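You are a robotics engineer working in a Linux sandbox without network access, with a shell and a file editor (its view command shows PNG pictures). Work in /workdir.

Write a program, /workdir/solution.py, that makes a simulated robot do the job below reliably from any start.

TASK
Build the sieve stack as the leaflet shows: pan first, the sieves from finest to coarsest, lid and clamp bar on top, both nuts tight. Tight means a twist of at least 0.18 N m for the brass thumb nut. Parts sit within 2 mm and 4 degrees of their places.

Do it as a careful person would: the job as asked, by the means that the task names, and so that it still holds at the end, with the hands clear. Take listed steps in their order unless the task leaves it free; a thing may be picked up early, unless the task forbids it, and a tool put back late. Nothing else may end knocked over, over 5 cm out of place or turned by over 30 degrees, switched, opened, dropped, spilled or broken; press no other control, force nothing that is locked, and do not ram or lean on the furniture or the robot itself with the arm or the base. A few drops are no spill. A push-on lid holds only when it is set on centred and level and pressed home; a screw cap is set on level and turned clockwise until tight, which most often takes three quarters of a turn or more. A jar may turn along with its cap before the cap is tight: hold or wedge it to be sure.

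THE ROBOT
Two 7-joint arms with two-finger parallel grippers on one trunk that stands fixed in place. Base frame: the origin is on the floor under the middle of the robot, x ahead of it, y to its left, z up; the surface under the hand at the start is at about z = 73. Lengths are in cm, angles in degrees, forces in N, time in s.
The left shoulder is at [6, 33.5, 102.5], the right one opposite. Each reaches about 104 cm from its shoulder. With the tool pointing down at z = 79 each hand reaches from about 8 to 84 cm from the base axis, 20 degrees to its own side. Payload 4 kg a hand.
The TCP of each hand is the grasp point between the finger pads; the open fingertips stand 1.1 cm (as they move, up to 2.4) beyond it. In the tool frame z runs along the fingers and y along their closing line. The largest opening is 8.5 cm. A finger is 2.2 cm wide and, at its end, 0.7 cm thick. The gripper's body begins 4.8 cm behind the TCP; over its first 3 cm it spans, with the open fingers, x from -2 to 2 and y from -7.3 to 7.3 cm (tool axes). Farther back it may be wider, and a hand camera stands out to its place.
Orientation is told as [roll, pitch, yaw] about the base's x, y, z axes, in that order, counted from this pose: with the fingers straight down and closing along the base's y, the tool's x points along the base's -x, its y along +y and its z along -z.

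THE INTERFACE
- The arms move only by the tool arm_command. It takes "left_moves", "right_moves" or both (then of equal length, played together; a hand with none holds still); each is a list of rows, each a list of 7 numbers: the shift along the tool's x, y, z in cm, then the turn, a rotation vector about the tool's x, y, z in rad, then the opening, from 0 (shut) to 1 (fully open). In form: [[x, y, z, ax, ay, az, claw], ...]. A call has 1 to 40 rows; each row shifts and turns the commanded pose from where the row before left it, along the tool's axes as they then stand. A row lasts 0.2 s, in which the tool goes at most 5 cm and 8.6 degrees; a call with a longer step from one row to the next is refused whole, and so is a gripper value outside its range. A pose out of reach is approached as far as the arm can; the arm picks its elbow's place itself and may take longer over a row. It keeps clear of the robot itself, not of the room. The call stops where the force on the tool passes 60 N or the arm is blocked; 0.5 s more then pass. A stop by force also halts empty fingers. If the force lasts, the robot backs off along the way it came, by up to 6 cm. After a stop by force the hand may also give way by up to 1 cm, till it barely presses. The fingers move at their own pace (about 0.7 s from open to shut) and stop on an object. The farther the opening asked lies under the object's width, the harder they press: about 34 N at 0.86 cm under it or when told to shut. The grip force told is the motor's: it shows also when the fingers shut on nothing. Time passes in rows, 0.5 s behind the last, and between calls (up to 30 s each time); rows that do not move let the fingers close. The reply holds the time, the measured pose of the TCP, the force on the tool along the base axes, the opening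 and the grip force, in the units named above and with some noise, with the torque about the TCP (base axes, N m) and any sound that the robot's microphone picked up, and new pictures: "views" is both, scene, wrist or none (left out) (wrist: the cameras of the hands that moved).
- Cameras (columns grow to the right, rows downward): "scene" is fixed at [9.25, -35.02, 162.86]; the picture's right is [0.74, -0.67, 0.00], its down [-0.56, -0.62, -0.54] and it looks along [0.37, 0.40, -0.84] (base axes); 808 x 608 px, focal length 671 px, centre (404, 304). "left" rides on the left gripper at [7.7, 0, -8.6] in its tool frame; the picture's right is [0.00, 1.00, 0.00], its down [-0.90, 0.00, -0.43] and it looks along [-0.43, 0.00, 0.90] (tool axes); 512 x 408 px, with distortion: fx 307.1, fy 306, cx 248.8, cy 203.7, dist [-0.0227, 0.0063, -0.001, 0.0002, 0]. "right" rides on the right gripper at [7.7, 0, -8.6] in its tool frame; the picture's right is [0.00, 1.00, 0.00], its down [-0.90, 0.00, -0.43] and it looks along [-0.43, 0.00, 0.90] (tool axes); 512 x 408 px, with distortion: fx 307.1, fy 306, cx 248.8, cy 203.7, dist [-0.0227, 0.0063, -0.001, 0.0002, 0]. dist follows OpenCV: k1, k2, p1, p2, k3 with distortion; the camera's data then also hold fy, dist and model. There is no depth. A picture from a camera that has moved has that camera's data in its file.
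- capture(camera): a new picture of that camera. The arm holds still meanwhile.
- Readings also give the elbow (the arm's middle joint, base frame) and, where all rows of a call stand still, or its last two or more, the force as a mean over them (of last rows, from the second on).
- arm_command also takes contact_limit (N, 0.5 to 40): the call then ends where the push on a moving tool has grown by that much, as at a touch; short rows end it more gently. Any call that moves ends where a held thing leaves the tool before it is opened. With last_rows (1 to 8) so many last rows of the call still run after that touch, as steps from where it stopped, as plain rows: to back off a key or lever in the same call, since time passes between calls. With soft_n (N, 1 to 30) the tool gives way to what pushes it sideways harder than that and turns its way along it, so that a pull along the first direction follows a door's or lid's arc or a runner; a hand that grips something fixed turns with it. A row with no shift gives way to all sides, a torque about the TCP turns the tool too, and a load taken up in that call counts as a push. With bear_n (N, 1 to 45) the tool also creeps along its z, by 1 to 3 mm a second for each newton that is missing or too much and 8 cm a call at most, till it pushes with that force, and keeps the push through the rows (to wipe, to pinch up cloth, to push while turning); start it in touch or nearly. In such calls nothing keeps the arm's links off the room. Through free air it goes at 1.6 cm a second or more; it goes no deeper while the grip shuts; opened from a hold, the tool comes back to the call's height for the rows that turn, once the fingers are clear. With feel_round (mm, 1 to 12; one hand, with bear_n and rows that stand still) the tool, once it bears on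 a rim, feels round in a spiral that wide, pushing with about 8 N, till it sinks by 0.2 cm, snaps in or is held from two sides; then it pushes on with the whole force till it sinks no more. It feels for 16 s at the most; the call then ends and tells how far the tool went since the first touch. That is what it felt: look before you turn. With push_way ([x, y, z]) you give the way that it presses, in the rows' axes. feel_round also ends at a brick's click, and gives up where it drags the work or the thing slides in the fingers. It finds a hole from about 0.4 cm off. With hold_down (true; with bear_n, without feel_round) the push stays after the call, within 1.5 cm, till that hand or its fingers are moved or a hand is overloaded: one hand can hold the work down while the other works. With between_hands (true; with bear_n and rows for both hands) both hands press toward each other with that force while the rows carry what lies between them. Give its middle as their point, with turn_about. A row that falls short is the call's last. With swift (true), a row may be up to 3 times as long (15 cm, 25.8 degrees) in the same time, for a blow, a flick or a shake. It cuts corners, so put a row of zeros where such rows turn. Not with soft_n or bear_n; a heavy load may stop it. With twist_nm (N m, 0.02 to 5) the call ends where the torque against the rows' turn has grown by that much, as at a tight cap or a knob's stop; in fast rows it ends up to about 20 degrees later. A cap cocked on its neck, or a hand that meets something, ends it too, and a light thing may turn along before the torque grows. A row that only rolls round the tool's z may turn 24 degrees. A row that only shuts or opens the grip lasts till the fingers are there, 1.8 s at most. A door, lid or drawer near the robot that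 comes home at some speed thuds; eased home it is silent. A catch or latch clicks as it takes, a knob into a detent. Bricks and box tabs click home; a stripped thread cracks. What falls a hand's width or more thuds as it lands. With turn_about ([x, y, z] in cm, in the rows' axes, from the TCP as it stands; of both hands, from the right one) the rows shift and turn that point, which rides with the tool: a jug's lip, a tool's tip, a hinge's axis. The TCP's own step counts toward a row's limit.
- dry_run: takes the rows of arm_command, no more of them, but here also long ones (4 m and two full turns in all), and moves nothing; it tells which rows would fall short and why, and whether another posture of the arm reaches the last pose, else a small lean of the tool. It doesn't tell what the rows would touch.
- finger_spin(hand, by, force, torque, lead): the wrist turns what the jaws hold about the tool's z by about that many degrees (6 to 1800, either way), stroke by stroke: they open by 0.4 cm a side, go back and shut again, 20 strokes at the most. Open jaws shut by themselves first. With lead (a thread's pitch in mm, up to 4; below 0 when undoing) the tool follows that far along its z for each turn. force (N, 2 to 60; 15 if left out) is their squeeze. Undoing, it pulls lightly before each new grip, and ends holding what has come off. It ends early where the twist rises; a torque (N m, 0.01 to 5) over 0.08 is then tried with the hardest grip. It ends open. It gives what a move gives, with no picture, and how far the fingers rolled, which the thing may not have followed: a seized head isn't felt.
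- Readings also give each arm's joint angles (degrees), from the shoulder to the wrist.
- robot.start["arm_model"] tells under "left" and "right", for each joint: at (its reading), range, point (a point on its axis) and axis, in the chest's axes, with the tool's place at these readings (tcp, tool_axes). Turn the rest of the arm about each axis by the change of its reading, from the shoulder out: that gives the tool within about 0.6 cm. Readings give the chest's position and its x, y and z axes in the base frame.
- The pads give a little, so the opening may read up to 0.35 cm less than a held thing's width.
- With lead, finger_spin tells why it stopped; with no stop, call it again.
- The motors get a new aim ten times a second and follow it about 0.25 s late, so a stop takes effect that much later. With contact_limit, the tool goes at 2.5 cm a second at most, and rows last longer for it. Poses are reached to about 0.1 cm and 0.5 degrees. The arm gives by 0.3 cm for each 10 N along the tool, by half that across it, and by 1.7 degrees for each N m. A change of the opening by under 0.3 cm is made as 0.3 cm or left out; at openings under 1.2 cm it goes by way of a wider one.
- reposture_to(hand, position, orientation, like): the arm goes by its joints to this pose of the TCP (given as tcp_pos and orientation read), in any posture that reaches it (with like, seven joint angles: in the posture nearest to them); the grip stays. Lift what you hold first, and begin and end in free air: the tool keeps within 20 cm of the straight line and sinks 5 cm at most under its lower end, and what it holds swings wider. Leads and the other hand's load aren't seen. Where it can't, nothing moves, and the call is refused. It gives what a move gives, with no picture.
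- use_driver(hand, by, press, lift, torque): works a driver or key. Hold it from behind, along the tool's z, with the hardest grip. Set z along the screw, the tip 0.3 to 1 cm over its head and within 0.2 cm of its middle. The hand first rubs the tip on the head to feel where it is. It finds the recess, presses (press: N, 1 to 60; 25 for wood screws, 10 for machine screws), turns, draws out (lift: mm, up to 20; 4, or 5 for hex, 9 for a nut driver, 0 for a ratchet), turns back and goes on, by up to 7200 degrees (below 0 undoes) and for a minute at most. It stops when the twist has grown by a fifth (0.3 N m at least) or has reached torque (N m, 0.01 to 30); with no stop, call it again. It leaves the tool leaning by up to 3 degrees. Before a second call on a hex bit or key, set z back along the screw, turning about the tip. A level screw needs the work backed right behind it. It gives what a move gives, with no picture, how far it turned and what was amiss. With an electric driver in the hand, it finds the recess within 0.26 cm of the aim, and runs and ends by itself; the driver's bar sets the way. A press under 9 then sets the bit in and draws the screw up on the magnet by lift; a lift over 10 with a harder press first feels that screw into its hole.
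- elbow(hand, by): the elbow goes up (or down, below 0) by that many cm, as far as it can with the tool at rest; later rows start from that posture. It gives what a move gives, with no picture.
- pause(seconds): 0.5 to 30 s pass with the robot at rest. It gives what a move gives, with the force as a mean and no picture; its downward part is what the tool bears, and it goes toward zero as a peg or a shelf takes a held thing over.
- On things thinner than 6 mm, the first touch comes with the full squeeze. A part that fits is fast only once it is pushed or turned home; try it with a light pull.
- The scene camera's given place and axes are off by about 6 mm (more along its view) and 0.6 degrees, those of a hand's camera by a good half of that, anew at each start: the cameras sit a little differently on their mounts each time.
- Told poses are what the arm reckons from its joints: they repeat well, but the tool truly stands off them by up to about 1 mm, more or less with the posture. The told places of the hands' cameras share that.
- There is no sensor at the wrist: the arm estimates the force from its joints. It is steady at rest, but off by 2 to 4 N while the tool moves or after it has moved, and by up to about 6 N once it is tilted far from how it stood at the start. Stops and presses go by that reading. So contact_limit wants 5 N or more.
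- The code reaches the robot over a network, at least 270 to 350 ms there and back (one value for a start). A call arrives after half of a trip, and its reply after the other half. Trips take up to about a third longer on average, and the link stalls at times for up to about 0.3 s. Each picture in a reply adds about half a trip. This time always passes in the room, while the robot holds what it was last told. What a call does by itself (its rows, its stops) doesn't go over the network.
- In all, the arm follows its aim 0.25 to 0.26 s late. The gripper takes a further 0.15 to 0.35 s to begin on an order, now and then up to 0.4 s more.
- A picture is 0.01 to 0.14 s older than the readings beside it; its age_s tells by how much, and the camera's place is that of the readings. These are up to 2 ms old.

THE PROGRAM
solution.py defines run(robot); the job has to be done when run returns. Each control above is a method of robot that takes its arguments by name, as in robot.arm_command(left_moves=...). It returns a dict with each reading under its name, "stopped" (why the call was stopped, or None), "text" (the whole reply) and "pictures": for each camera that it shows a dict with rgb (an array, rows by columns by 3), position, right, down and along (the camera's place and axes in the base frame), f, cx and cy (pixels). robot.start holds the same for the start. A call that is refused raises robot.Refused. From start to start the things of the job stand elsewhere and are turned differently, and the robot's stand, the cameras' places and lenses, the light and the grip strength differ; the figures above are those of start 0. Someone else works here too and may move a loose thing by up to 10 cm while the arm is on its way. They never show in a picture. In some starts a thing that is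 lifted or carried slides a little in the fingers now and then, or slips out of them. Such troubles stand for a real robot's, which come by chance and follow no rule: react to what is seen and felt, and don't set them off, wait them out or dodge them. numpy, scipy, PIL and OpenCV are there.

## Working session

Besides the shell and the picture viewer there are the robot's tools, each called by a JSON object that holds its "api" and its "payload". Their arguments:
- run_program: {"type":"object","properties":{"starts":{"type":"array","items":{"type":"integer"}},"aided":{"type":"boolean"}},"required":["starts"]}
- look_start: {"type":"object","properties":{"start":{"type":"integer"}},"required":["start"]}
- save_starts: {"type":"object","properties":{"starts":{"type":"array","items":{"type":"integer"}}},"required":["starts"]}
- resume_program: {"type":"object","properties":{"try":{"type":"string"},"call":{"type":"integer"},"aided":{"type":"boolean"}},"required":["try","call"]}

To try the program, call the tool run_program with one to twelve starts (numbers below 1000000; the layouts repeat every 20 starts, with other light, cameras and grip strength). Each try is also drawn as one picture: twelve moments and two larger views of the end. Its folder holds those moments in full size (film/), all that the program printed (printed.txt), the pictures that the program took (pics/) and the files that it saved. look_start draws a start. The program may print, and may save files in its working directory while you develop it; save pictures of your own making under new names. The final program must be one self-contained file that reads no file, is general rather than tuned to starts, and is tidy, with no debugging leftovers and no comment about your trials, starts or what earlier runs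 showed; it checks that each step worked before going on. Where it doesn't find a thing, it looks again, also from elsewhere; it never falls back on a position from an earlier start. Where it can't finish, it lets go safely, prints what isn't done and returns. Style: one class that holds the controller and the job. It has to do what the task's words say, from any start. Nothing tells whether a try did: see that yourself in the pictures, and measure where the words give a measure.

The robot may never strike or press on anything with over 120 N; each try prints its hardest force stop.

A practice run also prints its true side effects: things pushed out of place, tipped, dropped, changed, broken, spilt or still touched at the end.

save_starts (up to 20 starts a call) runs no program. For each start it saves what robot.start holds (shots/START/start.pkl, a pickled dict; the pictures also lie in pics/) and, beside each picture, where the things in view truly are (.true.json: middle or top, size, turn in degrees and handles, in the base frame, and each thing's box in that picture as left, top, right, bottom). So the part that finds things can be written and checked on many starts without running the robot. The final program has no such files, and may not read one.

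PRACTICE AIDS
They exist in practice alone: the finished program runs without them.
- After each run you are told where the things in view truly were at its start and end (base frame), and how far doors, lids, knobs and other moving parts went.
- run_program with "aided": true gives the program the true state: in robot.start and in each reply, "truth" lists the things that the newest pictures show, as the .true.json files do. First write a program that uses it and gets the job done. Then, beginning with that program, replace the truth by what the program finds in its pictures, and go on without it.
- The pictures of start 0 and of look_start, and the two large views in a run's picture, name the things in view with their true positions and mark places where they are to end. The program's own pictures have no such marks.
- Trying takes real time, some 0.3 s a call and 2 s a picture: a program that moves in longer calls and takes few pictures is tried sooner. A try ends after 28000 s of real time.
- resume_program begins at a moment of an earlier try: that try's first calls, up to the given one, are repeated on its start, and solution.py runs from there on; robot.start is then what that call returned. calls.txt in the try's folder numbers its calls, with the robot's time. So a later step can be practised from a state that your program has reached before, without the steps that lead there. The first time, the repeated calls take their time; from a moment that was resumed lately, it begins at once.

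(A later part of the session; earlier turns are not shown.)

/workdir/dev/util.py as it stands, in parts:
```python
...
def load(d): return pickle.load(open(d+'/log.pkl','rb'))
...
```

```bash
cd /workdir && cat dev/p0_head.py && cat dev/p6_arm.py && cat dev/x_shove.py && cat dev/t25.py && cat dev/build.sh
```

```text
import contextlib
import functools
import itertools
import math
from types import SimpleNamespace

import cv2
import numpy as np
from scipy.spatial import cKDTree
from scipy.spatial.transform import Rotation

UP = np.array([0.0, 0.0, 1.0])
CAMERA_MOUNT = np.array([[0.0, -0.90259, -0.43050, 7.7],
                         [1.0, 0.0, 0.0, 0.0],
                         [0.0, -0.43050, 0.90259, -8.6],
                         [0.0, 0.0, 0.0, 1.0]])
FREE = np.array([2.0, 2.0, 2.0, 30.0, 30.0, 30.0])
LEVEL = np.array([2.0, 2.0, 2.0, 1e12, 1e12, 30.0])
RESTING = np.array([2.0, 2.0, 1e12, 1e12, 1e12, 30.0])
STANDING = np.array([200.0, 200.0, 1e12, 1e12, 1e12, 5000.0])
HELD = np.array([60.0, 1e4, 150.0, 1e6, 4000.0, 1e6])
SLID = np.array([5.0, 1e4, 5.0, 1e6, 30.0, 1e6])
COARSE, FINE = (9, 7, 5, 3.5), (5, 3.5, 2.5, 2, 1.5, 1.5)
TABLE_Z = 73.0


# ---------------------------------------------------------------- the controller and the job

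USUAL_JOINTS = [10.0, 11.0, -10.0, 92.0, 2.0, 78.0, 133.0]
NUT_GRASP = NUT.grasps[0]
FIRST_TURN, WOUND_BACK, SCREWING_HEIGHT = 200.0, 135.0, 3.15
ACROSS_HEIGHT = 3.3
TIGHTENING_TORQUE, LEAST_TORQUE = 0.3, 0.2


class SieveStacker:
    """Builds the sieve stack with both hands, steered by the hand cameras."""

    def __init__(self, robot):
        self.robot = robot
        self.readings = dict(robot.start)
        self.offset = {hand: np.zeros(3) for hand in SIDE}
        self.bias = {hand: np.zeros(3) for hand in SIDE}
        self.mount = {hand: np.eye(4) for hand in SIDE}
        self.wood = {}
        self.aim = {hand: self.measured(hand) for hand in SIDE}
        self.opening = {hand: 8.5 for hand in SIDE}
        self.load = {hand: None for hand in SIDE}
        self.table = thing("table", TABLE, place=shift(z=TABLE_Z))
        self.wall, self.leaflet = thing("wall", WALL), thing("leaflet", LEAFLET)
        self.base, self.board = thing("base", BASE), thing("board", BOARD)
        self.parts = [thing(*entry) for entry in STACK]

    # ------------------------------------------------------------ moving

    def measured(self, hand):
        """The tool's pose by the newest readings."""
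        angles = self.readings[hand + "_orientation"]
        place = np.array(self.readings[hand + "_tcp_pos"]) + self.bias[hand]
        return pose(Rotation.from_euler("xyz", angles, degrees=True).as_matrix(), place) @ DOWN

    def wrist_roll(self, hand):
        return -SIDE[hand] * self.readings[hand + "_joint angles"][6]

    def command(self, control, **arguments):
        reply = getattr(self.robot, control)(**arguments)
        self.readings.update(reply)
        return reply

    def safe_rows(self, hand, tools, rows):
        """For how many of the rows the elbow, which swings by itself as the tool moves, cannot come near the wall."""
        swings = np.arange(-180.0, 180.0, 2.0)
        elbows = arm_joints(hand, self.measured(hand)[None], swings)[1]
        swing = swings[np.linalg.norm(elbows - self.readings[hand + "_elbow"], axis=1).argmin()]
        shares = [max(np.linalg.norm(row[:3]) / 4.5, np.linalg.norm(row[3:6]) / 0.14) for row in rows]
        swings = np.clip(swing + SWING_A_ROW * np.cumsum(shares), 0.0, 80.0)
        return np.argmin(np.r_[elbow_room(hand, np.array(tools), swings, self.obstacles(hand)) > ELBOW_ROOM, False])

    def move(self, hand, tools, width=None, look=False, bound=False, **options):
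        """Takes the tool through the poses, one a row; near the wall in short stretches, lifting the elbow.
        bound says that the tool holds something fast and may lag. The reply tells whether it arrived."""
        if width is not None:
            self.opening[hand] = width
        ahead = list(tools) + [tools[-1]] * look
        rows = rows_along(self.aim[hand], ahead, self.opening[hand])
        while rows:
            if self.safe_rows(hand, ahead, rows) < min(len(rows), 2):
                self.command("elbow", hand=hand, by=30.0)
            count = np.clip(self.safe_rows(hand, ahead, rows), 1, 40)
            batch, rows, ahead = rows[:count], rows[count:], ahead[count:]
            if look and not rows:
                options["views"] = "wrist"
            reply = self.command("arm_command", **{hand + "_moves": batch}, **options)
            if reply["stopped"]:
                break
        reply["view"] = self.view_of(hand, reply) if "views" in options else None
        reached = self.measured(hand)
        error = np.r_[reached[:3, 3] - tools[-1][:3, 3], rotation_vector(reached @ inverse(tools[-1]))]
        error = np.zeros(6) if bound else error
        astray = reply["stopped"] or np.linalg.norm(error[:3]) > 0.5 or np.linalg.norm(error[3:]) > 0.03
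        self.aim[hand] = reached if astray else nudge(tools[-1], 0.4 * error)
        reply["arrived"] = not astray
        return reply

    def go(self, hand, goal, step=4.5, **options):
        """Moves the tool straight to a pose, by so many cm a row."""
        return self.move(hand, straight(self.aim[hand], goal, step), **options)

    def rise(self, hand, height, **options):
        return self.go(hand, shift(z=height) @ self.aim[hand], 1.5, **options)

    def set_fingers(self, hand, width):
        self.move(hand, [self.aim[hand]], width, bound=True)

    def obstacles(self, hand, but=None):
        idle = thing("hand", IDLE_HAND, place=self.aim[OTHER[hand]])
        things = [self.table, self.wall, self.board, self.base, self.leaflet, idle] + self.parts
        return [other for other in things if other.pose is not None and other is not but]

    def travel(self, hand, goal, width=None, look=False):
        """Moves the hand and its load to a pose by a clear way; None where it does not get there."""
        load = self.load[hand]
        widths = {round(self.readings[hand + "_width"] * 2) / 2} | ({width} if width else set())
        clouds = [hand_cloud(one) for one in widths] + ([carry(load.grip, skin(load.body.solids))] if load else [])
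        for last_try in (False, True):
            ways = routes(hand, self.aim[hand], self.wrist_roll(hand), goal, np.vstack(clouds),
                          self.obstacles(hand, load), load and functools.partial(hazard, self.base.pose, load))
            ways = list(itertools.islice(ways, 4))
            for path in ways:
                rows = rows_along(self.aim[hand], path[::-(len(path) // 40 + 1)][::-1], self.opening[hand])
                if "every row is in reach" in self.robot.dry_run(**{hand + "_moves": rows})["text"]:
                    reply = self.move(hand, path, width, look)
                    return reply if reply["arrived"] else None
            if last_try or not ways:
                return None
            self.reposture(hand)

    def reposture(self, hand):
        """Takes the arm up and into its usual posture."""
        above = shift(z=max(HOME_Z - self.aim[hand][2, 3], 0.0)) @ self.aim[hand]
        self.go(hand, within_reach(hand, above), 2.0)
        try:
            self.command("reposture_to", hand=hand, position=home(hand)[:3, 3].tolist(),
                         orientation=[0.0, 0.0, 25.0 * SIDE[hand]], like=USUAL_JOINTS)
        except self.robot.Refused:
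            return
        self.aim[hand] = self.measured(hand)

    def parking(self, hand):
        x, y = self.base.pose[:2, 3]
        return shift(min(x - 6.0, 42.0), y + 34.0 * SIDE[hand], TABLE_Z + 27.0) @ turn("z", 90 * SIDE[hand]) @ DOWN

    def park(self, hand):
        """Takes the hand out of the other's way."""
        if np.linalg.norm((self.parking(hand) - self.aim[hand])[:3, 3]) > 3.0:
            if not self.travel(hand, self.parking(hand)):
                self.reposture(hand)
                self.travel(hand, self.parking(hand))

    # ------------------------------------------------------------ looking

    def view_of(self, hand, reply):
        view = make_view(reply["pictures"][hand], hand, reply[hand + "_width"])
        self.calibrated(view)
        self.bias[hand] = view.tool[:3, 3] - reply[hand + "_tcp_pos"]
        return view

    def calibrated(self, view):
        """Puts the view's camera where it truly is."""
        told = shift(*self.offset[view.hand]) @ view.told
        view.camera, view.tool = told @ self.mount[view.hand], told @ inverse(CAMERA_MOUNT)
        view.wood = self.wood.get(view.hand)

    def view_costs(self, hand, tools):
        return awkwardness(hand, [np.array(tools)], hand_cloud(8.5), self.obstacles(hand))

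    def look_from(self, hand, tools):
        """A view from each of the poses that the hand can get to."""
        views = []
        for tool in (within_reach(hand, tool) for tool in tools):
            if np.isfinite(self.view_costs(hand, [tool])[0]):
                reply = self.travel(hand, tool, 8.5, look=True)
                if reply:
                    views.append(reply["view"])
        return views

    def look_at(self, hand, target, distance, count):
        """Views of a point from several sides."""
        tools = np.array([viewpoint(target, distance, SIDE[hand] * yaw, pitch, roll) for yaw in range(0, 181, 30)
                          for pitch, roll in ((0, 0), (-20, 0), (20, 0), (0, 20), (0, -20))])
        costs = self.view_costs(hand, tools)
        rays = unit((tools @ CAMERA_MOUNT)[:, :3, 3] - target)
        views = []
        while len(views) < count and np.isfinite(costs.min()):
            turning = np.abs(posture(hand, tools)[2] - self.wrist_roll(hand))
            best = np.argmin(costs + turning / 60.0)
            views += self.look_from(hand, [tools[best]])
            costs += np.maximum(45.0 - np.degrees(np.arccos(np.minimum(rays @ rays[best], 1.0))), 0.0) / 5.0
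            costs[best] = np.inf
        return views


# dev only: knock the top of the stack aside before some parts
_rng2=np.random.default_rng(); _inst2=SieveStacker.install
def _in2(s,p):
    i=[q is p for q in s.parts].index(True)
    if (i in (4,5) and _rng2.random()<.5) or i==6:
        top=s.parts[i-1]; hand='left' if _rng2.random()<.5 else 'right'; s.park(OTHER[hand])
        c,pl,g,hold=best_grasp(hand,top,top.body.grasps[:1],target_of(spun(top.body,top.pose)),s.obstacles(hand,top))
        if np.isfinite(c) and s.travel(hand,pl@hold@shift(z=-APPROACH),g.opening):
            s.go(hand,pl@hold,.5,contact_limit=10.); s.set_fingers(hand,0.)
            d=carry(turn('z',_rng2.random()*360),(.07*(i-1)+.03,0,0)); s.move(hand,[shift(*d)@s.aim[hand]]*3,bound=True); s.let_go(hand,g.opening)
            say('SHOVED',top.name,d,[(t['name'][:6],np.array(t['centre'][:2])-s.robot.base[:2]) for t in s.robot.truth if 'sieve' in t['name'] and 'base' not in t['name'] and np.linalg.norm(np.array(t['centre'][:2])-s.robot.base[:2])<1])
    return _inst2(s,p)
SieveStacker.install=_in2
import pickle,sys,numpy as np
names=['bottom pan','finest sieve','fine sieve','medium sieve','coarse sieve','sieve lid']
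log=pickle.load(open(sys.argv[1]+'/log.pkl','rb')); last={}; b=None
for i,(n,t,k,r) in enumerate(log):
    T=r.get('truth') if r.get('pictures') else None
    if not T: continue
    for x in T:
        if 'base' in x['name']: b=np.array(x['centre'])
    ch=[]
    for x in T:
        if x['name'] in names and b is not None:
            c=np.array(x['centre'])-b
            if np.hypot(*c[:2])<.8 and c[2]+b[2]<76+2.7*(names.index(x['name'])+1):
                c=tuple(c[:2].round(1))
                if last.get(x['name'])!=c: ch.append((x['name'],[float(v) for v in c])); last[x['name']]=c
    if ch: print(i,t,ch)
#!/bin/bash
# usage: build.sh [extra files]
cd /workdir; : > solution.py
for f in dev/p[0-9]_*.py; do cat $f >> solution.py; case $f in *p6_*|*p7_*) echo >> solution.py;; *p9_*) ;; *) printf '\n\n' >> solution.py;; esac; done
for f in "$@"; do cat $f >> solution.py; done
python3 -m py_compile solution.py
```

```bash
cd /workdir && cat dev/p5_grasp.py && cat dev/harness.py && ls runs | tail -40
```

```text
# ---------------------------------------------------------------- holding and setting down

APPROACH, HOVER = 6.0, 1.5
ROUND_ABOUT = np.array([carry(turn("z", way), (side * radius, 0.0, 0.0)) for radius, step, sides in
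                        ((0.0, 180, (1,)), (1.2, 60, (1, -1)), (2.4, 45, (1, -1)))
                        for way in range(0, 180, step) for side in sides])


def spun(body, place):
    """The poses in which the body fills the same room."""
    return np.array([place @ turn("z", heading) for heading in range(0, 360, 180 if body is BAR else 15)])


def either_way(values):
    return sorted({*values, *(-value for value in values)})


def holds(grasp):
    """The tool's poses in the frame of a body that is held so, each with its cost."""
    tips = skin(finger_solids(grasp.width)[::6])
    for slant, slide, side, depth in itertools.product(either_way(grasp.slants), either_way(grasp.slides),
                                                       grasp.sides, grasp.depths):
        hold = shift(slide) @ grasp.frame @ turn("y", slant) @ turn("z", side) @ DOWN @ shift(z=-depth)
        raised = max(grasp.floor - carry(hold, tips)[:, 2].min(), 0.0)
        cost = grasp.cost + 0.05 * abs(slant) + 0.3 * abs(slide) + 3.0 * (depth - grasp.depths[0])
        yield cost, shift(z=raised) @ hold


def grasp_cloud(grasp):
    """Points on the hand as it is open for the grasp, and on its fingers as they hold."""
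    return np.vstack([hand_cloud(grasp.opening), skin(finger_solids(grasp.width)[::6])])


def pick_costs(hand, grasp, tools, obstacles):
    return awkwardness(hand, [tools, tools @ shift(z=-APPROACH)], grasp_cloud(grasp), obstacles)


def best_place(hand, grasp, hold, target, obstacles, start):
    """The cost and the pose of the best of the target's places for a body that is held so, from a tool pose."""
    tools, cloud = target.places @ hold, grasp_cloud(grasp)
    over = shift(z=target.hover) @ tools
    stations = [tools, over] + [target.places @ turn("z", -angle) @ hold for angle in target.screwing]
    costs = awkwardness(hand, stations, cloud, obstacles) + target.costs + turning(hand, start, tools)
    able = np.isfinite(costs)
    if target.way_in and able.any():
        way_in = [offset @ over[able] for offset in target.way_in]
        costs[able] += np.minimum(0.3 * awkwardness(hand, way_in, cloud, obstacles), 2.5)
    return costs.min(), target.places[costs.argmin()]


def alike(poses, one):
    """Which of the poses are turned by less than 30 degrees from the one."""
    return (poses[:, :3, :3] * one[:3, :3]).sum((1, 2)) > 2.75


def best_grasp(hand, part, grasps, target, obstacles):
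    """The best way for the hand to take the part to the target: its cost, the part's pose as turned for it,
    the grasp, and the tool's pose in the part's frame."""
    places = spun(part.body, part.pose)
    options = []
    for grasp in grasps:
        for cost, hold in holds(grasp):
            costs = cost + pick_costs(hand, grasp, places @ hold, obstacles)
            options.append((costs + sum(4.0 * alike(places @ hold, tool) for tool in part.tried), grasp, hold))
    best = np.inf, None, None, None
    for costs, grasp, hold in sorted(options, key=lambda option: option[0].min()):
        if costs.min() < best[0]:
            easiest = places[costs.argmin()] @ hold
            cost, goal = best_place(hand, grasp, hold, target, obstacles, easiest)
            costs = costs + cost + turning(hand, goal @ hold, places @ hold) - turning(hand, goal @ hold, easiest[None])
            best = min(best, (costs.min(), places[costs.argmin()], grasp, hold), key=lambda option: option[0])
    return best


def target_of(places, costs=0.0, hover=HOVER, screwing=(), way_in=()):
    """Places for a held body, with their costs. The body halts over them by hover, has to turn there by
    the angles of screwing, and best comes to the halt by the offsets of way_in."""
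    return SimpleNamespace(places=np.array(places), costs=costs, hover=hover, screwing=screwing, way_in=way_in)


def seat_target(body, seat):
    """The poses in which a body is set into its seat, from behind if it can be, or onto its thread."""
    places, hover = spun(body, shift(z=body.thread) @ seat), body.entry + HOVER
    if body.thread:
        return target_of(places, hover=hover, screwing=(90, 180))
    low = min(TABLE_Z + 4.0 - seat[2, 3], 0.0)
    return target_of(places, hover=hover, way_in=[shift(3.0), shift(9.3), shift(9.3, 0.0, low)])


def rest_target(body, spot):
    """The poses in which a body may be let go on a spot, or just over it where a finger needs the room."""
    places, costs = [], []
    for lean, height in itertools.product(either_way(body.rests), (0.0, 0.9)):
        place = turn("x" if body is BAR else "y", lean) @ shift(*-middle(body, np.eye(4)))
        place = shift(z=height - lowest(body, place)) @ place
        places += [spot @ turn("z", heading) @ place for heading in range(0, 360, 30)]
        costs += [body.rests[abs(lean)] + 10.0 * height] * 12
    return target_of(places, np.array(costs), hover=2.0)


def held_to_fit(part):
    """Whether the part sits in the fingers so that it can be fitted: a nut has to be in line with the wrist."""
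    return part.grasp is part.body.grasps[0] and not (part.body.thread and tilt(DOWN @ part.grip) > 5.0)


def grip_in_view(body, grip, view):
    """The pose of a held body in the tool's frame by the view, and how well it matches."""
    before = view.tool @ grip
    place, score = fit(body, before, [view], (), FINE, HELD, view.tool)
    leans = (0, -12, 12, -25, 25) + ((-40, 40, -55, 55) if score < 0.25 else ())
    guesses = [view.tool @ shift(z=1.7 + drop) @ turn("y", lean) @ shift(z=-1.7) @ grip
               for lean in leans for drop in (0.0, 0.5)]
    slid, slid_score = max((fit(body, guess, [view], (), COARSE + FINE, SLID, view.tool) for guess in guesses),
                           key=lambda result: result[1])
    if slid_score > max(score + 0.08, 0.3):
        place, score = slid, slid_score
    return inverse(view.tool) @ place, score


import pickle, time as _time, traceback, sys as _sys
np.set_printoptions(precision=2,suppress=True,linewidth=200)
_T=open('trace.txt','w'); _depth=[0]; _fits=[]; _S=[None]
def say(*a):
    t=_S[0].readings.get('time_s',0) if _S[0] else 0
    print('%4d %5.0f'%(len(_S[0].robot.log)-1 if _S[0] else 0,t),'  '*_depth[0],*a,file=_T,flush=True)
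class Logged:
    def __init__(s,robot):
        s._r=robot; s.log=[]; s.Refused=robot.Refused; s.tag=None; s.truth=[]; s.base=None
        s.start=robot.start
        if 'left_tcp_pos' not in s.start: s.start.update(robot.pause(seconds=.5))
        s.log.append(('start',None,{},dict(s.start)))
    def __getattr__(s,name):
        f=getattr(s._r,name)
        def call(**k):
            try: r=f(**k)
            except Exception as e:
                say('REFUSED',name,e); raise
            s.log.append((name,s.tag,k,dict(r)))
            if r.get('pictures') and 'truth' in r:
                s.truth=r['truth']
                for t in s.truth:
                    if 'base' in t['name']: s.base=np.array(t['centre'])
            h=k.get('hand') or ('left' if 'left_moves' in k else 'right')
            if name=='capture': pass
            elif name=='dry_run':
                if 'every row is in reach' not in r['text']: say('dry:',r['text'].replace('\n',' | ')[:260])
            else:
                extra={a:b for a,b in r.items() if a not in('text','truth','pictures','stopped','time_s') and not a.startswith(('left_','right_','chest')) and 'allow' not in a}
                if r.get('stopped') or extra or 'twist_nm' in k or name not in('arm_command','pause'):
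                    say('>',name,{a:b for a,b in k.items() if 'moves' not in a and a not in('views','like','hand')},'STOP' if r.get('stopped') else '',str(r.get('stopped') or '').replace('stopped in ','').replace(' hand): the ',') ')[:60],{a:b for a,b in extra.items() if not a.startswith('stopped')} or '','F',r[h+'_force'],'Tz',r[h+'_wrist_torque'][2],'w',r[h+'_width'],'p',r[h+'_tcp_pos'],'yaw',r[h+'_orientation'][2],'q7',r[h+'_joint angles'][6])
            return r
        return call
    def save(s): pickle.dump(s.log,open('log.pkl','wb'))
def _err(s,part):
    if part.pose is None: return 'pose None'
    m=middle(part.body,part.pose); out='at %s tilt %.1f'%(m-s.base.pose[:3,3],tilt(part.pose))
    key={'pan':'bottom pan','lid':'sieve lid','left nut':'brass thumb nut','right nut':'brass thumb nut'}.get(part.name,part.name)
    T=[t for t in s.robot.truth if t['name']==key]
    if T and s.robot.base is not None:
        t=min(T,key=lambda t:np.linalg.norm(m-t['centre'])); c=np.array(t['centre'])-[*s.robot.base[:2],74]
        out+=' | true %s tilt %s err %s'%(c,t['tilt'],m-s.base.pose[:3,3]-c)
    return out
_fit=fit
def fit(*a,**k):
    r=_fit(*a,**k); _fits.append(r); return r
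def _wrap(name,head=False,show=None):
    f=getattr(SieveStacker,name)
    def g(s,*a,**k):
        part=next((x for x in a if isinstance(x,SimpleNamespace) and hasattr(x,'seat')),None) or next((s.load[x] for x in a if isinstance(x,str) and x in SIDE),None)
        old=s.robot.tag; s.robot.tag=(name,part and part.name); n=len(_fits)
        if head: say(name,part.name if part else '',*[x for x in a if isinstance(x,str)]); _depth[0]+=1
        try: r=f(s,*a,**k)
        finally:
            s.robot.tag=old
            if head: _depth[0]-=1
        if show: 
            txt=show(s,part,r,_fits[n:],a)
            if txt: say(name,txt)
        return r
    setattr(SieveStacker,name,g)
for _n in('install','pick_up','search','set_aside','reposture','screw_down','insert','regain_base','release_at','withdraw','locate_base','take_stock','seek_base'): _wrap(_n,True)
_wrap('centre_stack',True,show=lambda s,p,r,F,a:'%s lid %s sc %.2f truth %s'%(r,F[-1][0][:3,3]-s.base.pose[:3,3],F[-1][1],[(t['name'][:6],np.array(t['centre'][:2])-s.robot.base[:2]) for t in s.robot.truth if 'sieve' in t['name'] and 'base' not in t['name'] and 'leaf' not in t['name']]))
_wrap('draw_true',show=lambda s,p,r,F,a:'%s'%a[1])
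_wrap('find',show=lambda s,p,r,F,a:'%s %s %.2f %s'%(p.name,r,max([f[1] for f in F]+[0]),_err(s,p) if r else ''))
_wrap('track',show=lambda s,p,r,F,a:'%s first %.2f last %.2f %s'%(r,F[0][1],F[-1][1],_err(s,p)))
_wrap('check_grip',show=lambda s,p,r,F,a:'%s w%.2f sc %.2f/%.2f grip %s lean %.1f %s'%(r,s.readings[a[0]+'_width'],F[0][1] if F else 0,max([f[1] for f in F[1:]]+[0]),p.grip[:3,3],180-tilt(p.grip),_err(s,p)))
_wrap('lower',show=lambda s,p,r,F,a:'height %.2f'%r)
_wrap('plan',show=lambda s,p,r,F,a:'None' if r is None else '%s grasp %d slant %.0f lean %.0f '%(r[0],[g is r[2] for g in p.body.grasps].index(True),180-tilt(r[3]),180-tilt(r[1]@r[3])))
_wrap('travel',show=lambda s,p,r,F,a:'FAILED to %s'%a[1][:3,3] if r is None else '')
_wrap('bring',show=lambda s,p,r,F,a:'FAILED' if r is None else '')
_wrap('calibrate',show=lambda s,p,r,F,a:'%s %d views offset %s base %s true %s'%(a[0],len(r),s.offset[a[0]],s.base.pose[:3,3],s.robot.base))
_wrap('release_at',show=lambda s,p,r,F,a:'%s '%s.in_seat(p)+' '.join('%.2f'%f[1] for f in F[-2:])+' '+_err(s,p))
_wrap('follow_base',show=lambda s,p,r,F,a:'%s %.2f/%.2f(%d) %s yaw %.1f true %s'%(r,F[0][1],max(f[1] for f in F),len(F),s.base.pose[:2,3],math.degrees(math.atan2(s.base.pose[1,0],s.base.pose[0,0])),[(t['centre'][:2],t['yaw']) for t in s.robot.truth if 'base' in t['name']]))
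_wrap('twist_borne',show=lambda s,p,r,F,a:'%.2f'%r)
_wrap('start_thread',show=lambda s,p,r,F,a:'%s sunk %.2f'%(r,np.subtract(*[l[3][a[0]+'_tcp_pos'][2] for l in s.robot.log[-2 if r else -3:][:2]])))
def run(robot):
    t0=_time.time(); robot=Logged(robot); s=_S[0]=SieveStacker(robot)
    try: s.build()
    except Exception: traceback.print_exc(file=_sys.stdout); traceback.print_exc(file=_T)
    say('end wall %.0f'%(_time.time()-t0))
    robot.save(); pickle.dump(dict(mount=s.mount,offset=s.offset,wood=s.wood,base=s.base.pose),open('state.pkl','wb'))
014_start5
014_start6
014_start7
014_start9
015_start20
015_start21
015_start22
015_start23
015_start24
015_start25
015_start26
015_start27
015_start28
015_start29
015_start30
015_start31
016_start32
016_start33
016_start34
016_start35
016_start36
016_start37
016_start38
016_start39
016_start40
016_start42
016_start44
016_start49
017_start101
017_start103
017_start105
017_start106
017_start107
017_start108
017_start110
017_start111
017_start112
017_start114
017_start116
017_start119
```

```bash
cd /workdir && for d in runs/016_start3[2-7]; do echo == $d; python3 dev/t25.py $d | tail -12 | cut -c1-260; done
```

```text
== runs/016_start32
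68 ('lower', 'pan') [('bottom pan', [0.0, 0.0])]
83 ('lower', 'finest sieve') [('finest sieve', [0.0, 0.0])]
106 ('lower', 'fine sieve') [('fine sieve', [0.1, 0.0])]
125 ('lower', 'medium sieve') [('fine sieve', [0.0, 0.0]), ('medium sieve', [0.0, 0.1])]
136 None [('finest sieve', [0.1, 0.1]), ('fine sieve', [0.1, 0.2]), ('medium sieve', [0.1, 0.3])]
149 ('lower', 'coarse sieve') [('fine sieve', [0.0, 0.1]), ('medium sieve', [0.0, 0.1]), ('coarse sieve', [0.0, 0.1])]
163 ('lower', 'lid') [('coarse sieve', [0.1, 0.1]), ('sieve lid', [0.1, 0.1])]
179 None [('fine sieve', [0.0, 0.2]), ('medium sieve', [-0.1, 0.2]), ('coarse sieve', [-0.1, 0.3]), ('sieve lid', [-0.1, 0.3])]
202 ('centre_stack', None) [('finest sieve', [0.0, 0.1]), ('fine sieve', [0.0, 0.0]), ('medium sieve', [0.0, 0.0]), ('coarse sieve', [0.0, -0.1]), ('sieve lid', [0.0, 0.0])]
229 ('release_at', 'left nut') [('finest sieve', [0.1, 0.1])]
277 ('release_at', 'left nut') [('finest sieve', [0.0, 0.1])]
340 ('release_at', 'right nut') [('medium sieve', [0.0, -0.1])]
== runs/016_start33
76 ('lower', 'pan') [('bottom pan', [-0.1, 0.0])]
95 ('lower', 'finest sieve') [('bottom pan', [0.0, 0.0]), ('finest sieve', [0.0, 0.1])]
114 ('lower', 'fine sieve') [('finest sieve', [-0.1, 0.0]), ('fine sieve', [-0.1, 0.0])]
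129 ('lower', 'medium sieve') [('medium sieve', [0.0, 0.0])]
141 ('lower', 'coarse sieve') [('coarse sieve', [-0.1, 0.1])]
143 ('release_at', 'coarse sieve') [('coarse sieve', [-0.1, 0.0])]
156 ('lower', 'lid') [('coarse sieve', [-0.1, 0.1]), ('sieve lid', [0.0, 0.1])]
168 None [('finest sieve', [-0.1, 0.1]), ('fine sieve', [0.0, 0.1]), ('medium sieve', [0.1, 0.2]), ('coarse sieve', [0.1, 0.3]), ('sieve lid', [0.2, 0.3])]
196 ('centre_stack', None) [('fine sieve', [-0.1, 0.0]), ('medium sieve', [-0.1, 0.0]), ('coarse sieve', [-0.1, -0.1]), ('sieve lid', [-0.1, 0.0])]
266 ('release_at', 'left nut') [('bottom pan', [-0.1, 0.0]), ('coarse sieve', [-0.2, 0.0]), ('sieve lid', [-0.2, 0.0])]
288 ('release_at', 'right nut') [('coarse sieve', [-0.1, 0.0])]
325 ('release_at', 'right nut') [('finest sieve', [-0.1, 0.0]), ('medium sieve', [-0.1, -0.1]), ('coarse sieve', [-0.2, -0.1]), ('sieve lid', [-0.2, -0.1])]
== runs/016_start34
103 ('lower', 'fine sieve') [('fine sieve', [0.0, 0.0])]
118 ('lower', 'medium sieve') [('medium sieve', [0.0, 0.0])]
134 ('lower', 'coarse sieve') [('coarse sieve', [0.0, 0.0])]
145 None [('bottom pan', [0.0, 0.0]), ('finest sieve', [0.1, 0.0]), ('fine sieve', [0.2, 0.0]), ('medium sieve', [0.2, 0.0]), ('coarse sieve', [0.3, 0.1])]
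170 ('lower', 'lid') [('coarse sieve', [0.1, 0.0]), ('sieve lid', [0.0, -0.1])]
183 None [('fine sieve', [0.1, 0.1]), ('medium sieve', [0.1, 0.1]), ('coarse sieve', [0.1, 0.2]), ('sieve lid', [0.1, 0.3])]
210 ('centre_stack', None) [('fine sieve', [0.0, -0.1]), ('medium sieve', [0.0, -0.2]), ('coarse sieve', [0.0, -0.2]), ('sieve lid', [0.0, -0.1])]
256 ('lower', 'left nut') [('finest sieve', [0.0, 0.0])]
302 ('release_at', 'left nut') [('finest sieve', [0.1, 0.0])]
319 ('lower', 'right nut') [('finest sieve', [0.0, 0.0])]
323 ('release_at', 'right nut') [('finest sieve', [0.1, 0.0]), ('sieve lid', [0.0, -0.2])]
360 ('release_at', 'right nut') [('bottom pan', [0.0, -0.1]), ('finest sieve', [0.0, -0.1]), ('coarse sieve', [0.0, -0.3])]
== runs/016_start35
68 ('release_at', 'pan') [('bottom pan', [0.0, 0.0])]
81 ('lower', 'finest sieve') [('finest sieve', [0.0, 0.0])]
95 ('lower', 'fine sieve') [('bottom pan', [0.1, 0.0]), ('fine sieve', [0.1, 0.0])]
97 ('release_at', 'fine sieve') [('fine sieve', [0.0, 0.0])]
130 ('lower', 'medium sieve') [('medium sieve', [0.0, 0.0])]
142 ('lower', 'coarse sieve') [('coarse sieve', [0.0, 0.0])]
160 ('lower', 'lid') [('sieve lid', [0.0, 0.0])]
169 None [('finest sieve', [0.0, -0.1]), ('fine sieve', [0.0, -0.1]), ('medium sieve', [-0.1, -0.2]), ('coarse sieve', [-0.1, -0.3]), ('sieve lid', [-0.1, -0.3])]
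199 ('centre_stack', None) [('finest sieve', [0.0, 0.0]), ('fine sieve', [0.0, 0.0]), ('medium sieve', [0.0, 0.1]), ('coarse sieve', [0.0, 0.1]), ('sieve lid', [0.0, 0.0])]
269 ('release_at', 'left nut') [('medium sieve', [0.1, 0.1])]
316 ('release_at', 'left nut') [('medium sieve', [0.0, 0.1])]
374 ('release_at', 'right nut') [('finest sieve', [0.0, -0.1]), ('coarse sieve', [0.0, 0.0])]
== runs/016_start36
75 ('lower', 'pan') [('bottom pan', [-0.1, 0.0])]
90 ('lower', 'finest sieve') [('finest sieve', [0.0, 0.0])]
105 ('lower', 'fine sieve') [('fine sieve', [-0.1, -0.1])]
120 ('lower', 'medium sieve') [('fine sieve', [-0.1, 0.0]), ('medium sieve', [0.0, 0.1])]
132 ('lower', 'coarse sieve') [('coarse sieve', [0.0, 0.1])]
150 ('lower', 'lid') [('sieve lid', [0.0, 0.0])]
167 None [('fine sieve', [-0.1, -0.1]), ('medium sieve', [-0.1, -0.1]), ('coarse sieve', [-0.2, -0.2]), ('sieve lid', [-0.2, -0.3])]
208 ('centre_stack', None) [('fine sieve', [0.0, 0.0]), ('medium sieve', [0.0, 0.1]), ('coarse sieve', [0.0, 0.1]), ('sieve lid', [0.0, 0.0])]
232 ('lower', 'left nut') [('bottom pan', [0.0, 0.0]), ('sieve lid', [0.0, 0.1])]
295 ('lower', 'right nut') [('sieve lid', [0.0, 0.0])]
336 ('release_at', 'right nut') [('finest sieve', [0.0, -0.1])]
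== runs/016_start37
101 ('release_at', 'fine sieve') [('fine sieve', [0.0, 0.0])]
118 ('lower', 'medium sieve') [('fine sieve', [-0.1, 0.0]), ('medium sieve', [-0.1, 0.0])]
129 None [('finest sieve', [0.0, 0.1]), ('fine sieve', [0.0, 0.2]), ('medium sieve', [0.1, 0.2])]
142 ('lower', 'coarse sieve') [('medium sieve', [0.0, 0.1]), ('coarse sieve', [0.0, 0.0])]
166 ('lower', 'lid') [('coarse sieve', [0.1, 0.0]), ('sieve lid', [0.1, 0.0])]
168 ('release_at', 'lid') [('sieve lid', [0.1, 0.1])]
179 None [('finest sieve', [0.0, 0.0]), ('fine sieve', [0.1, 0.0]), ('medium sieve', [0.1, -0.1]), ('coarse sieve', [0.2, -0.1]), ('sieve lid', [0.2, -0.2])]
236 ('centre_stack', None) [('fine sieve', [0.0, 0.1]), ('medium sieve', [-0.1, 0.1]), ('coarse sieve', [0.0, 0.1]), ('sieve lid', [0.0, 0.0])]
305 ('release_at', 'left nut') [('finest sieve', [0.1, 0.0]), ('medium sieve', [0.0, 0.1])]
323 ('lower', 'right nut') [('fine sieve', [0.1, 0.1])]
327 ('release_at', 'right nut') [('fine sieve', [0.0, 0.1])]
375 ('release_at', 'right nut') [('bottom pan', [0.0, 0.0]), ('fine sieve', [0.0, 0.0]), ('medium sieve', [0.0, 0.0]), ('coarse sieve', [0.0, 0.0])]
```

```bash
cd /workdir && for d in runs/017_*; do echo == $d; grep -E "draw_true|centre_stack (True|False)|release_at.*(True|False)" $d/trace.txt | sed -n '6,14p' | cut -c1-150 | grep -v "9[0-9]\.\| 19\." | head -8; done
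```

```text
== runs/017_start101
 144   314      draw_true [ 0.02 -0.01  0.02]
 146   317    release_at True 0.65 0.68 at [-0.11  0.01 16.19] tilt 0.0
 158   348    release_at True 0.58 0.62 at [ 0.04 -0.01 18.08] tilt 0.0
 170   375    draw_true [-0.18  0.07 -0.  ]
 178   389  centre_stack True lid [ 0.11 -0.   15.  ] sc 0.64 truth []
 199   436    release_at True 0.61 0.63 at [-0.02  6.38 20.5 ] tilt 0.0
 256   606    release_at True 0.55 0.56 at [ 0.02 -6.44 20.5 ] tilt 0.0
== runs/017_start103
 146   313      draw_true [-0.03  0.03 -0.17]
 152   322    release_at True 0.72 0.73 at [ 0.12  0.02 16.08] tilt 0.1
 164   350    release_at True 0.65 0.66 at [ 0.08 -0.02 18.09] tilt 0.0
 176   376    draw_true [ 0.11  0.03 -0.  ]
 184   390  centre_stack True lid [-0.03 -0.03 15.  ] sc 0.52 truth []
 205   436    release_at True 0.55 0.60 at [-0.04  6.33 20.5 ] tilt 0.0
 267   611    release_at True 0.65 0.63 at [-0.01 -6.49 20.5 ] tilt 0.0
== runs/017_start105
 148   306      draw_true [0.07 0.08 0.03]
 150   309    release_at True 0.65 0.72 at [-0.07  0.01 16.19] tilt 0.0
 162   338    release_at True 0.55 0.62 at [ 0.01  0.   18.08] tilt 0.0
 174   366    draw_true [-0.11  0.01 -0.  ]
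 182   379  centre_stack True lid [ 0.01 -0.   15.  ] sc 0.57 truth []
 203   424    release_at True 0.55 0.60 at [-0.06  6.36 20.5 ] tilt 0.0
 313   682    release_at True 0.55 0.56 at [-0.   -6.4  20.38] tilt 2.3
== runs/017_start106
 153   314      draw_true [ 0.04 -0.02  0.02]
 155   319    release_at True 0.63 0.69 at [-0.09  0.01 16.19] tilt 0.0
 170   353    release_at True 0.65 0.70 at [ 0.07 -0.04 18.08] tilt 0.0
 179   376    draw_true [-0.13  0.04 -0.  ]
 187   392  centre_stack True lid [ 0.03  0.   15.  ] sc 0.67 truth []
 209   444    release_at True 0.47 0.52 at [-0.02  6.32 20.5 ] tilt 0.0
 287   635    release_at True 0.66 0.64 at [ 0.   -6.47 20.5 ] tilt 0.0
== runs/017_start107
 164   331      draw_true [-0.01  0.02  0.09]
 166   335    release_at True 0.59 0.65 at [-0.12  0.14 16.19] tilt 0.0
 186   383    release_at True 0.72 0.73 at [ 0.04 -0.02 18.08] tilt 0.0
 195   406    draw_true [-0.18  0.2  -0.  ]
 203   420  centre_stack True lid [-0.03 -0.1  15.  ] sc 0.60 truth []
 225   470    release_at True 0.48 0.53 at [-0.04  6.38 20.5 ] tilt 0.0
 341   724    release_at True 0.61 0.57 at [ 0.   -6.43 20.5 ] tilt 0.0
== runs/017_start108
 154   333      draw_true [0.04 0.06 0.05]
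 156   336    release_at True 0.64 0.66 at [-0.05  0.05 16.19] tilt 0.0
 171   370    release_at True 0.64 0.65 at [ 0.01 -0.02 18.09] tilt 0.0
 180   391    draw_true [-0.12  0.11 -0.  ]
 188   407  centre_stack True lid [-0.    0.03 15.  ] sc 0.66 truth []
 209   454    release_at True 0.53 0.60 at [-0.06  6.38 20.5 ] tilt 0.0
 306   698    release_at True 0.62 0.66 at [ 0.02 -6.42 20.5 ] tilt 0.0
== runs/017_start110
 144   314      draw_true [ 0.1   0.02 -0.03]
 146   318    release_at True 0.64 0.68 at [-0.11  0.   16.19] tilt 0.0
 165   360    release_at True 0.67 0.71 at [ 0.01  0.06 18.09] tilt 0.0
 174   381    draw_true [-0.17  0.11 -0.  ]
 182   395  centre_stack True lid [-0.01 -0.05 15.  ] sc 0.61 truth []
 203   447    release_at True 0.61 0.59 at [-0.07  6.37 20.5 ] tilt 0.0
 267   625    release_at True 0.62 0.61 at [-0.01 -6.48 20.5 ] tilt 0.0
== runs/017_start111
 168   371      draw_true [ 0.21 -0.03 -0.01]
 170   374    release_at True 0.62 0.66 at [ 0.01 -0.02 16.19] tilt 0.0
 182   404    release_at True 0.64 0.69 at [ 0.05 -0.06 18.09] tilt 0.0
 189   416  centre_stack True lid [-0.06  0.02 15.  ] sc 0.59 truth []
 207   459    release_at True 0.58 0.61 at [-0.    6.37 20.5 ] tilt 0.0
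 264   623    release_at True 0.56 0.58 at [ 0.06 -6.47 20.5 ] tilt 0.0
 317   778    draw_true [-0.1   0.03 -0.  ]
== runs/017_start112
 142   304      draw_true [-0.03  0.02 -0.21]
 144   307    release_at True 0.69 0.76 at [ 0.08  0.07 16.19] tilt 0.0
 159   339    release_at True 0.69 0.70 at [ 0.09 -0.01 18.09] tilt 0.0
 168   362    draw_true [ 0.08  0.08 -0.  ]
 176   377  centre_stack True lid [ 0.08  0.07 15.  ] sc 0.54 truth []
 197   423    release_at True 0.61 0.64 at [-0.11  6.35 20.5 ] tilt 0.0
 266   618    release_at True 0.59 0.59 at [-0.01 -6.45 20.5 ] tilt 0.0
== runs/017_start114
 192   402      draw_true [-0.03 -0.03 -0.05]
 198   412    release_at True 0.75 0.76 at [ 0.07  0.07 16.07] tilt 0.2
 213   444    release_at True 0.75 0.76 at [ 0.09  0.04 18.09] tilt 0.0
 217   450  centre_stack True lid [ 0.06  0.05 15.  ] sc 0.58 truth []
 314   669    release_at True 0.63 0.65 at [-0.04  6.37 20.5 ] tilt 0.0
 425   935    release_at True 0.56 0.56 at [ 0.01 -6.49 20.5 ] tilt 0.0
 475  1092  centre_stack True lid [ 0.01  0.09 15.  ] sc 0.56 truth []
== runs/017_start116
 160   333      draw_true [ 0.07  0.08 -0.18]
 166   342    release_at True 0.70 0.72 at [-0.   -0.   16.05] tilt 0.3
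 178   371    release_at True 0.68 0.68 at [-0.03 -0.02 18.09] tilt 0.0
 186   384  centre_stack True lid [-0.01  0.02 15.  ] sc 0.57 truth []
 204   428    release_at True 0.54 0.53 at [-0.02  6.35 20.5 ] tilt 0.0
 277   639    release_at True 0.60 0.62 at [ 0.09 -6.48 20.5 ] tilt 0.0
 328   789  centre_stack True lid [-0.01  0.05 15.  ] sc 0.40 truth []
== runs/017_start119
 155   338      draw_true [-0.01 -0.01  0.09]
 161   349    release_at False 0.69 0.71 at [-0.19  0.1  16.06] tilt 0.3
 175   378      draw_true [ 0.01 -0.    0.03]
 177   382    release_at True 0.65 0.68 at [-0.06  0.03 16.19] tilt 0.0
 193   418    release_at True 0.52 0.56 at [ 0.05 -0.01 18.08] tilt 0.0
 197   425  centre_stack True lid [-0.08 -0.03 15.  ] sc 0.59 truth []
 216   471    release_at True 0.49 0.53 at [-0.    6.39 20.5 ] tilt 0.0
 283   659    release_at True 0.62 0.64 at [ 0.07 -6.47 20.5 ] tilt 0.0
```

```bash
cd /workdir && cat > dev/t29.py <<'EOF'
import pickle,sys,numpy as np
np.set_printoptions(precision=2,suppress=True,linewidth=200)
for d in sys.argv[1:]:
    log=pickle.load(open(d+'/log.pkl','rb'))
    for i,(n,t,k,r) in enumerate(log):
        if t and t[0]=='draw_true' and n=='arm_command':
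            h='left' if 'left_moves' in k else 'right'
            p=log[i-1][3]; q=log[i+1][3]
            rows=np.array(k[h+'_moves'])
            from scipy.spatial.transform import Rotation as R
            M=R.from_euler('xyz',p[h+'_orientation'],degrees=True).as_matrix()@np.diag([-1,1,-1])
            print(d[-3:],i,h[0],t[1],'asked',M@rows[:,:3].sum(0),'went',np.subtract(r[h+'_tcp_pos'],p[h+'_tcp_pos']),'open',np.subtract(q[h+'_tcp_pos'],r[h+'_tcp_pos']),'F',p[h+'_force'],r[h+'_force'],q[h+'_force'],'ori',p[h+'_orientation'])
EOF
python3 dev/t29.py runs/017_*
```

```text
101 144 r lid asked [-0.02  0.01  0.  ] went [-0.09  0.03 -0.03] open [0. 0. 0.] F [0.6, 0.2, -0.3] [0.3, 1.1, -1.2] [0.2, 1.0, -1.2] ori [0.0, 0.0, 150.3]
101 170 l None asked [ 0.18 -0.07 -0.  ] went [ 0.18 -0.05  0.02] open [-0.03  0.   -0.04] F [-1.4, 0.3, -0.1] [-0.9, 0.8, -1.6] [-1.3, 0.0, -2.9] ori [0.1, 0.0, 89.7]
103 146 r lid asked [ 0.03 -0.03 -0.  ] went [ 0.08 -0.07 -0.01] open [0.01 0.01 0.01] F [-1.0, -0.7, 0.5] [0.7, 0.5, -1.7] [0.7, 0.4, -1.0] ori [-0.1, 9.5, -179.9]
103 176 l None asked [-0.11 -0.03 -0.  ] went [-0.11 -0.03  0.  ] open [0. 0. 0.] F [0.6, 0.7, 0.1] [-1.7, -1.3, 0.4] [-1.5, -0.8, -0.2] ori [0.0, -0.1, 90.0]
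105 148 r lid asked [-0.07 -0.08 -0.  ] went [-0.04 -0.12  0.  ] open [ 0.   0.  -0.1] F [0.2, -0.5, 2.1] [0.8, -0.4, 0.6] [0.0, -0.2, -0.2] ori [0.1, 0.0, 150.0]
105 174 l None asked [ 0.11 -0.01  0.  ] went [ 0.13 -0.03  0.  ] open [-0.01  0.01 -0.13] F [-0.2, 1.9, 4.4] [0.5, 1.3, 3.5] [0.4, 1.7, 1.4] ori [0.0, 0.2, 89.9]
106 153 r lid asked [-0.04  0.02  0.  ] went [-0.02 -0.02  0.03] open [ 0.    0.   -0.01] F [-1.7, -1.5, 1.1] [-1.7, -0.6, 0.2] [-1.5, -0.5, -0.6] ori [0.0, 0.1, 150.1]
106 179 l None asked [ 0.13 -0.04 -0.  ] went [ 0.16 -0.01  0.  ] open [0.   0.   0.01] F [1.2, 1.9, 0.7] [0.9, 1.8, -1.2] [1.0, 1.7, -1.3] ori [0.1, -0.2, 89.9]
107 164 r lid asked [ 0.01 -0.02  0.  ] went [0.01 0.04 0.04] open [-0.01 -0.02 -0.06] F [2.0, -1.2, 2.2] [0.0, -0.5, -0.1] [0.3, 0.8, 0.9] ori [0.0, -0.2, 150.1]
107 195 l None asked [ 0.18 -0.2  -0.  ] went [ 0.13 -0.16 -0.03] open [ 0.01 -0.04  0.  ] F [-0.6, 1.0, 0.1] [-0.5, 0.3, -1.0] [-0.3, 1.5, 0.0] ori [-0.1, -0.3, 90.1]
108 154 r lid asked [-0.04 -0.06 -0.  ] went [-0.04 -0.03  0.  ] open [0.   0.   0.01] F [0.8, -1.2, -0.3] [-0.5, -0.1, -1.4] [-0.6, -0.2, -0.7] ori [0.2, -0.3, 149.9]
108 180 l None asked [ 0.12 -0.11 -0.  ] went [ 0.06 -0.07 -0.05] open [0. 0. 0.] F [-0.9, -1.0, 0.9] [-0.6, -0.4, -0.1] [-0.5, -0.2, -0.1] ori [0.1, 0.0, 90.2]
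110 144 r lid asked [-0.1  -0.02  0.  ] went [-0.18 -0.01  0.01] open [0. 0. 0.] F [-0.1, -0.2, 3.4] [-1.0, -0.4, 1.3] [-0.9, -0.4, 1.4] ori [0.0, 0.1, 149.9]
110 174 l None asked [ 0.17 -0.11  0.  ] went [ 0.19 -0.15 -0.01] open [0. 0. 0.] F [1.4, -1.3, 0.9] [0.9, -1.0, 1.3] [1.0, -1.6, 0.7] ori [-0.1, 0.1, 90.1]
111 168 r lid asked [-0.21  0.03  0.  ] went [-0.18  0.02  0.  ] open [0. 0. 0.] F [-3.2, 1.1, 0.0] [-2.3, 1.5, 0.1] [-2.4, 1.2, -0.2] ori [0.0, 0.0, 150.0]
111 317 l None asked [ 0.1  -0.03 -0.  ] went [ 0.13 -0.09  0.  ] open [-0.01  0.05 -0.08] F [-0.5, 2.1, 2.8] [-2.2, 4.1, 2.1] [-2.2, 4.2, 0.6] ori [0.0, -0.1, 90.2]
112 142 r lid asked [ 0.03 -0.02  0.  ] went [0.02 0.01 0.03] open [0. 0. 0.] F [-0.1, -1.0, 1.1] [0.0, -0.6, 1.0] [0.0, -0.6, 1.0] ori [-0.2, 10.6, -179.9]
112 168 l None asked [-0.08 -0.08 -0.  ] went [-0.05 -0.1   0.01] open [0. 0. 0.] F [-0.4, 0.9, 0.3] [-0.4, 1.0, 2.2] [-0.4, 1.2, 2.2] ori [0.0, -0.3, 90.4]
114 192 r lid asked [ 0.03  0.03 -0.  ] went [ 0.09  0.1  -0.07] open [0. 0. 0.] F [0.2, -0.4, 1.6] [1.1, 0.2, 1.9] [1.2, 0.2, 2.0] ori [-0.1, 18.8, -180.0]
116 160 r lid asked [-0.07 -0.08  0.  ] went [-0.06 -0.04 -0.01] open [0.   0.   0.01] F [0.5, -0.3, 1.1] [-0.7, 0.0, 1.5] [-0.6, 0.1, 1.4] ori [0.1, 0.5, 149.9]
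119 155 r lid asked [0.01 0.01 0.  ] went [-0.05  0.02 -0.03] open [ 0.    0.   -0.01] F [0.9, -0.8, 2.1] [0.8, -0.1, 2.0] [0.6, 0.0, 2.2] ori [0.1, -0.1, 150.1]
119 175 l lid asked [-0.01  0.    0.  ] went [ 0.    0.01 -0.01] open [0. 0. 0.] F [0.2, -1.8, 0.5] [-1.5, -1.4, -0.3] [-1.3, -1.5, -0.5] ori [0.0, 0.0, 149.7]
119 338 l None asked [ 0.13  0.01 -0.  ] went [0.11 0.09 0.01] open [0.01 0.01 0.  ] F [1.0, -2.2, 0.0] [0.4, -1.8, 1.1] [0.2, -1.6, 0.9] ori [0.2, 0.2, 89.7]
119 351 r None asked [ 0.03 -0.12 -0.  ] went [ 0.02 -0.15 -0.01] open [ 0.02  0.01 -0.11] F [1.1, -0.6, 3.5] [0.6, -1.2, 2.4] [0.0, -1.1, 1.7] ori [0.0, 0.0, -89.9]
```

```bash
cd /workdir && cat > dev/t30.py <<'EOF'
import numpy as np
rng=np.random.default_rng(0)
def sim(path,d0,x0):
    x=x0.copy(); plays=[d0,.105,.105,.105,.105,.105]
    pts=np.vstack([np.linspace(a,b,6)[1:] for a,b in zip(path[:-1],path[1:])])
    for p in pts:
        lead=p
        for i,pl in enumerate(plays):
            v=lead-x[i]; n=np.linalg.norm(v)
            if n>pl: x[i]+=v*(1-pl/n)
            lead=x[i]
        n=np.linalg.norm(x[5])
        if n>.07: x[5]*=.07/n
    return np.linalg.norm(x,axis=1)
def spiral(r0,n,step,p=1.0,r1=0.0):
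    r=r1+(r0-r1)*np.linspace(1,0,n)**p; a=np.radians(step)*np.arange(n)
    return np.vstack([[0,0],np.c_[r*np.cos(a),r*np.sin(a)],[0,0]])
for name,path in dict(now=spiral(.24,25,30),a=spiral(.24,40,45),b=spiral(.24,80,45),c=spiral(.2,40,45),d=spiral(.24,40,60),e=spiral(.24,80,30),f=spiral(.26,40,45,r1=.05),g=spiral(.2,60,40)).items():
    for d0 in (.02,.1):
        res=[]
        for t in range(24):
            u=np.array([np.cos(t*.2618),np.sin(t*.2618)])
            res.append(sim(path,d0,np.outer([0,.1,.2,.28,.17,.07],u)))
        z=sim(path,d0,np.zeros((6,2)))
        print(name,d0,'worst from shoved',np.max(res,0).round(2),'from centred',z.round(2))
EOF
python3 dev/t30.py
```

```text
now 0.02 worst from shoved [0.02 0.04 0.06 0.1  0.18 0.07] from centred [0.02 0.04 0.05 0.   0.   0.  ]
now 0.1 worst from shoved [0.04 0.05 0.08 0.18 0.18 0.07] from centred [0.04 0.05 0.01 0.   0.   0.  ]
a 0.02 worst from shoved [0.01 0.02 0.03 0.03 0.12 0.07] from centred [0.01 0.02 0.03 0.02 0.   0.  ]
a 0.1 worst from shoved [0.02 0.03 0.03 0.1  0.18 0.07] from centred [0.02 0.03 0.03 0.   0.   0.  ]
b 0.02 worst from shoved [0.01 0.01 0.02 0.02 0.05 0.07] from centred [0.01 0.01 0.02 0.02 0.   0.  ]
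b 0.1 worst from shoved [0.01 0.02 0.02 0.04 0.14 0.07] from centred [0.01 0.02 0.02 0.   0.   0.  ]
c 0.02 worst from shoved [0.01 0.02 0.03 0.09 0.18 0.07] from centred [0.01 0.02 0.02 0.   0.   0.  ]
c 0.1 worst from shoved [0.02 0.02 0.07 0.18 0.18 0.07] from centred [0.02 0.02 0.   0.   0.   0.  ]
d 0.02 worst from shoved [0.01 0.01 0.02 0.03 0.12 0.07] from centred [0.01 0.01 0.02 0.   0.   0.  ]
d 0.1 worst from shoved [0.01 0.02 0.03 0.11 0.18 0.07] from centred [0.01 0.02 0.02 0.   0.   0.  ]
e 0.02 worst from shoved [0.01 0.02 0.02 0.03 0.05 0.07] from centred [0.01 0.02 0.02 0.03 0.   0.  ]
e 0.1 worst from shoved [0.02 0.02 0.03 0.04 0.14 0.07] from centred [0.02 0.02 0.03 0.   0.   0.  ]
f 0.02 worst from shoved [0.02 0.02 0.02 0.03 0.05 0.07] from centred [0.02 0.02 0.02 0.03 0.   0.  ]
f 0.1 worst from shoved [0.02 0.02 0.03 0.04 0.14 0.07] from centred [0.02 0.02 0.03 0.   0.   0.  ]
g 0.02 worst from shoved [0.01 0.02 0.02 0.06 0.17 0.07] from centred [0.01 0.02 0.02 0.   0.   0.  ]
g 0.1 worst from shoved [0.01 0.02 0.05 0.15 0.18 0.07] from centred [0.01 0.02 0.   0.   0.   0.  ]
```

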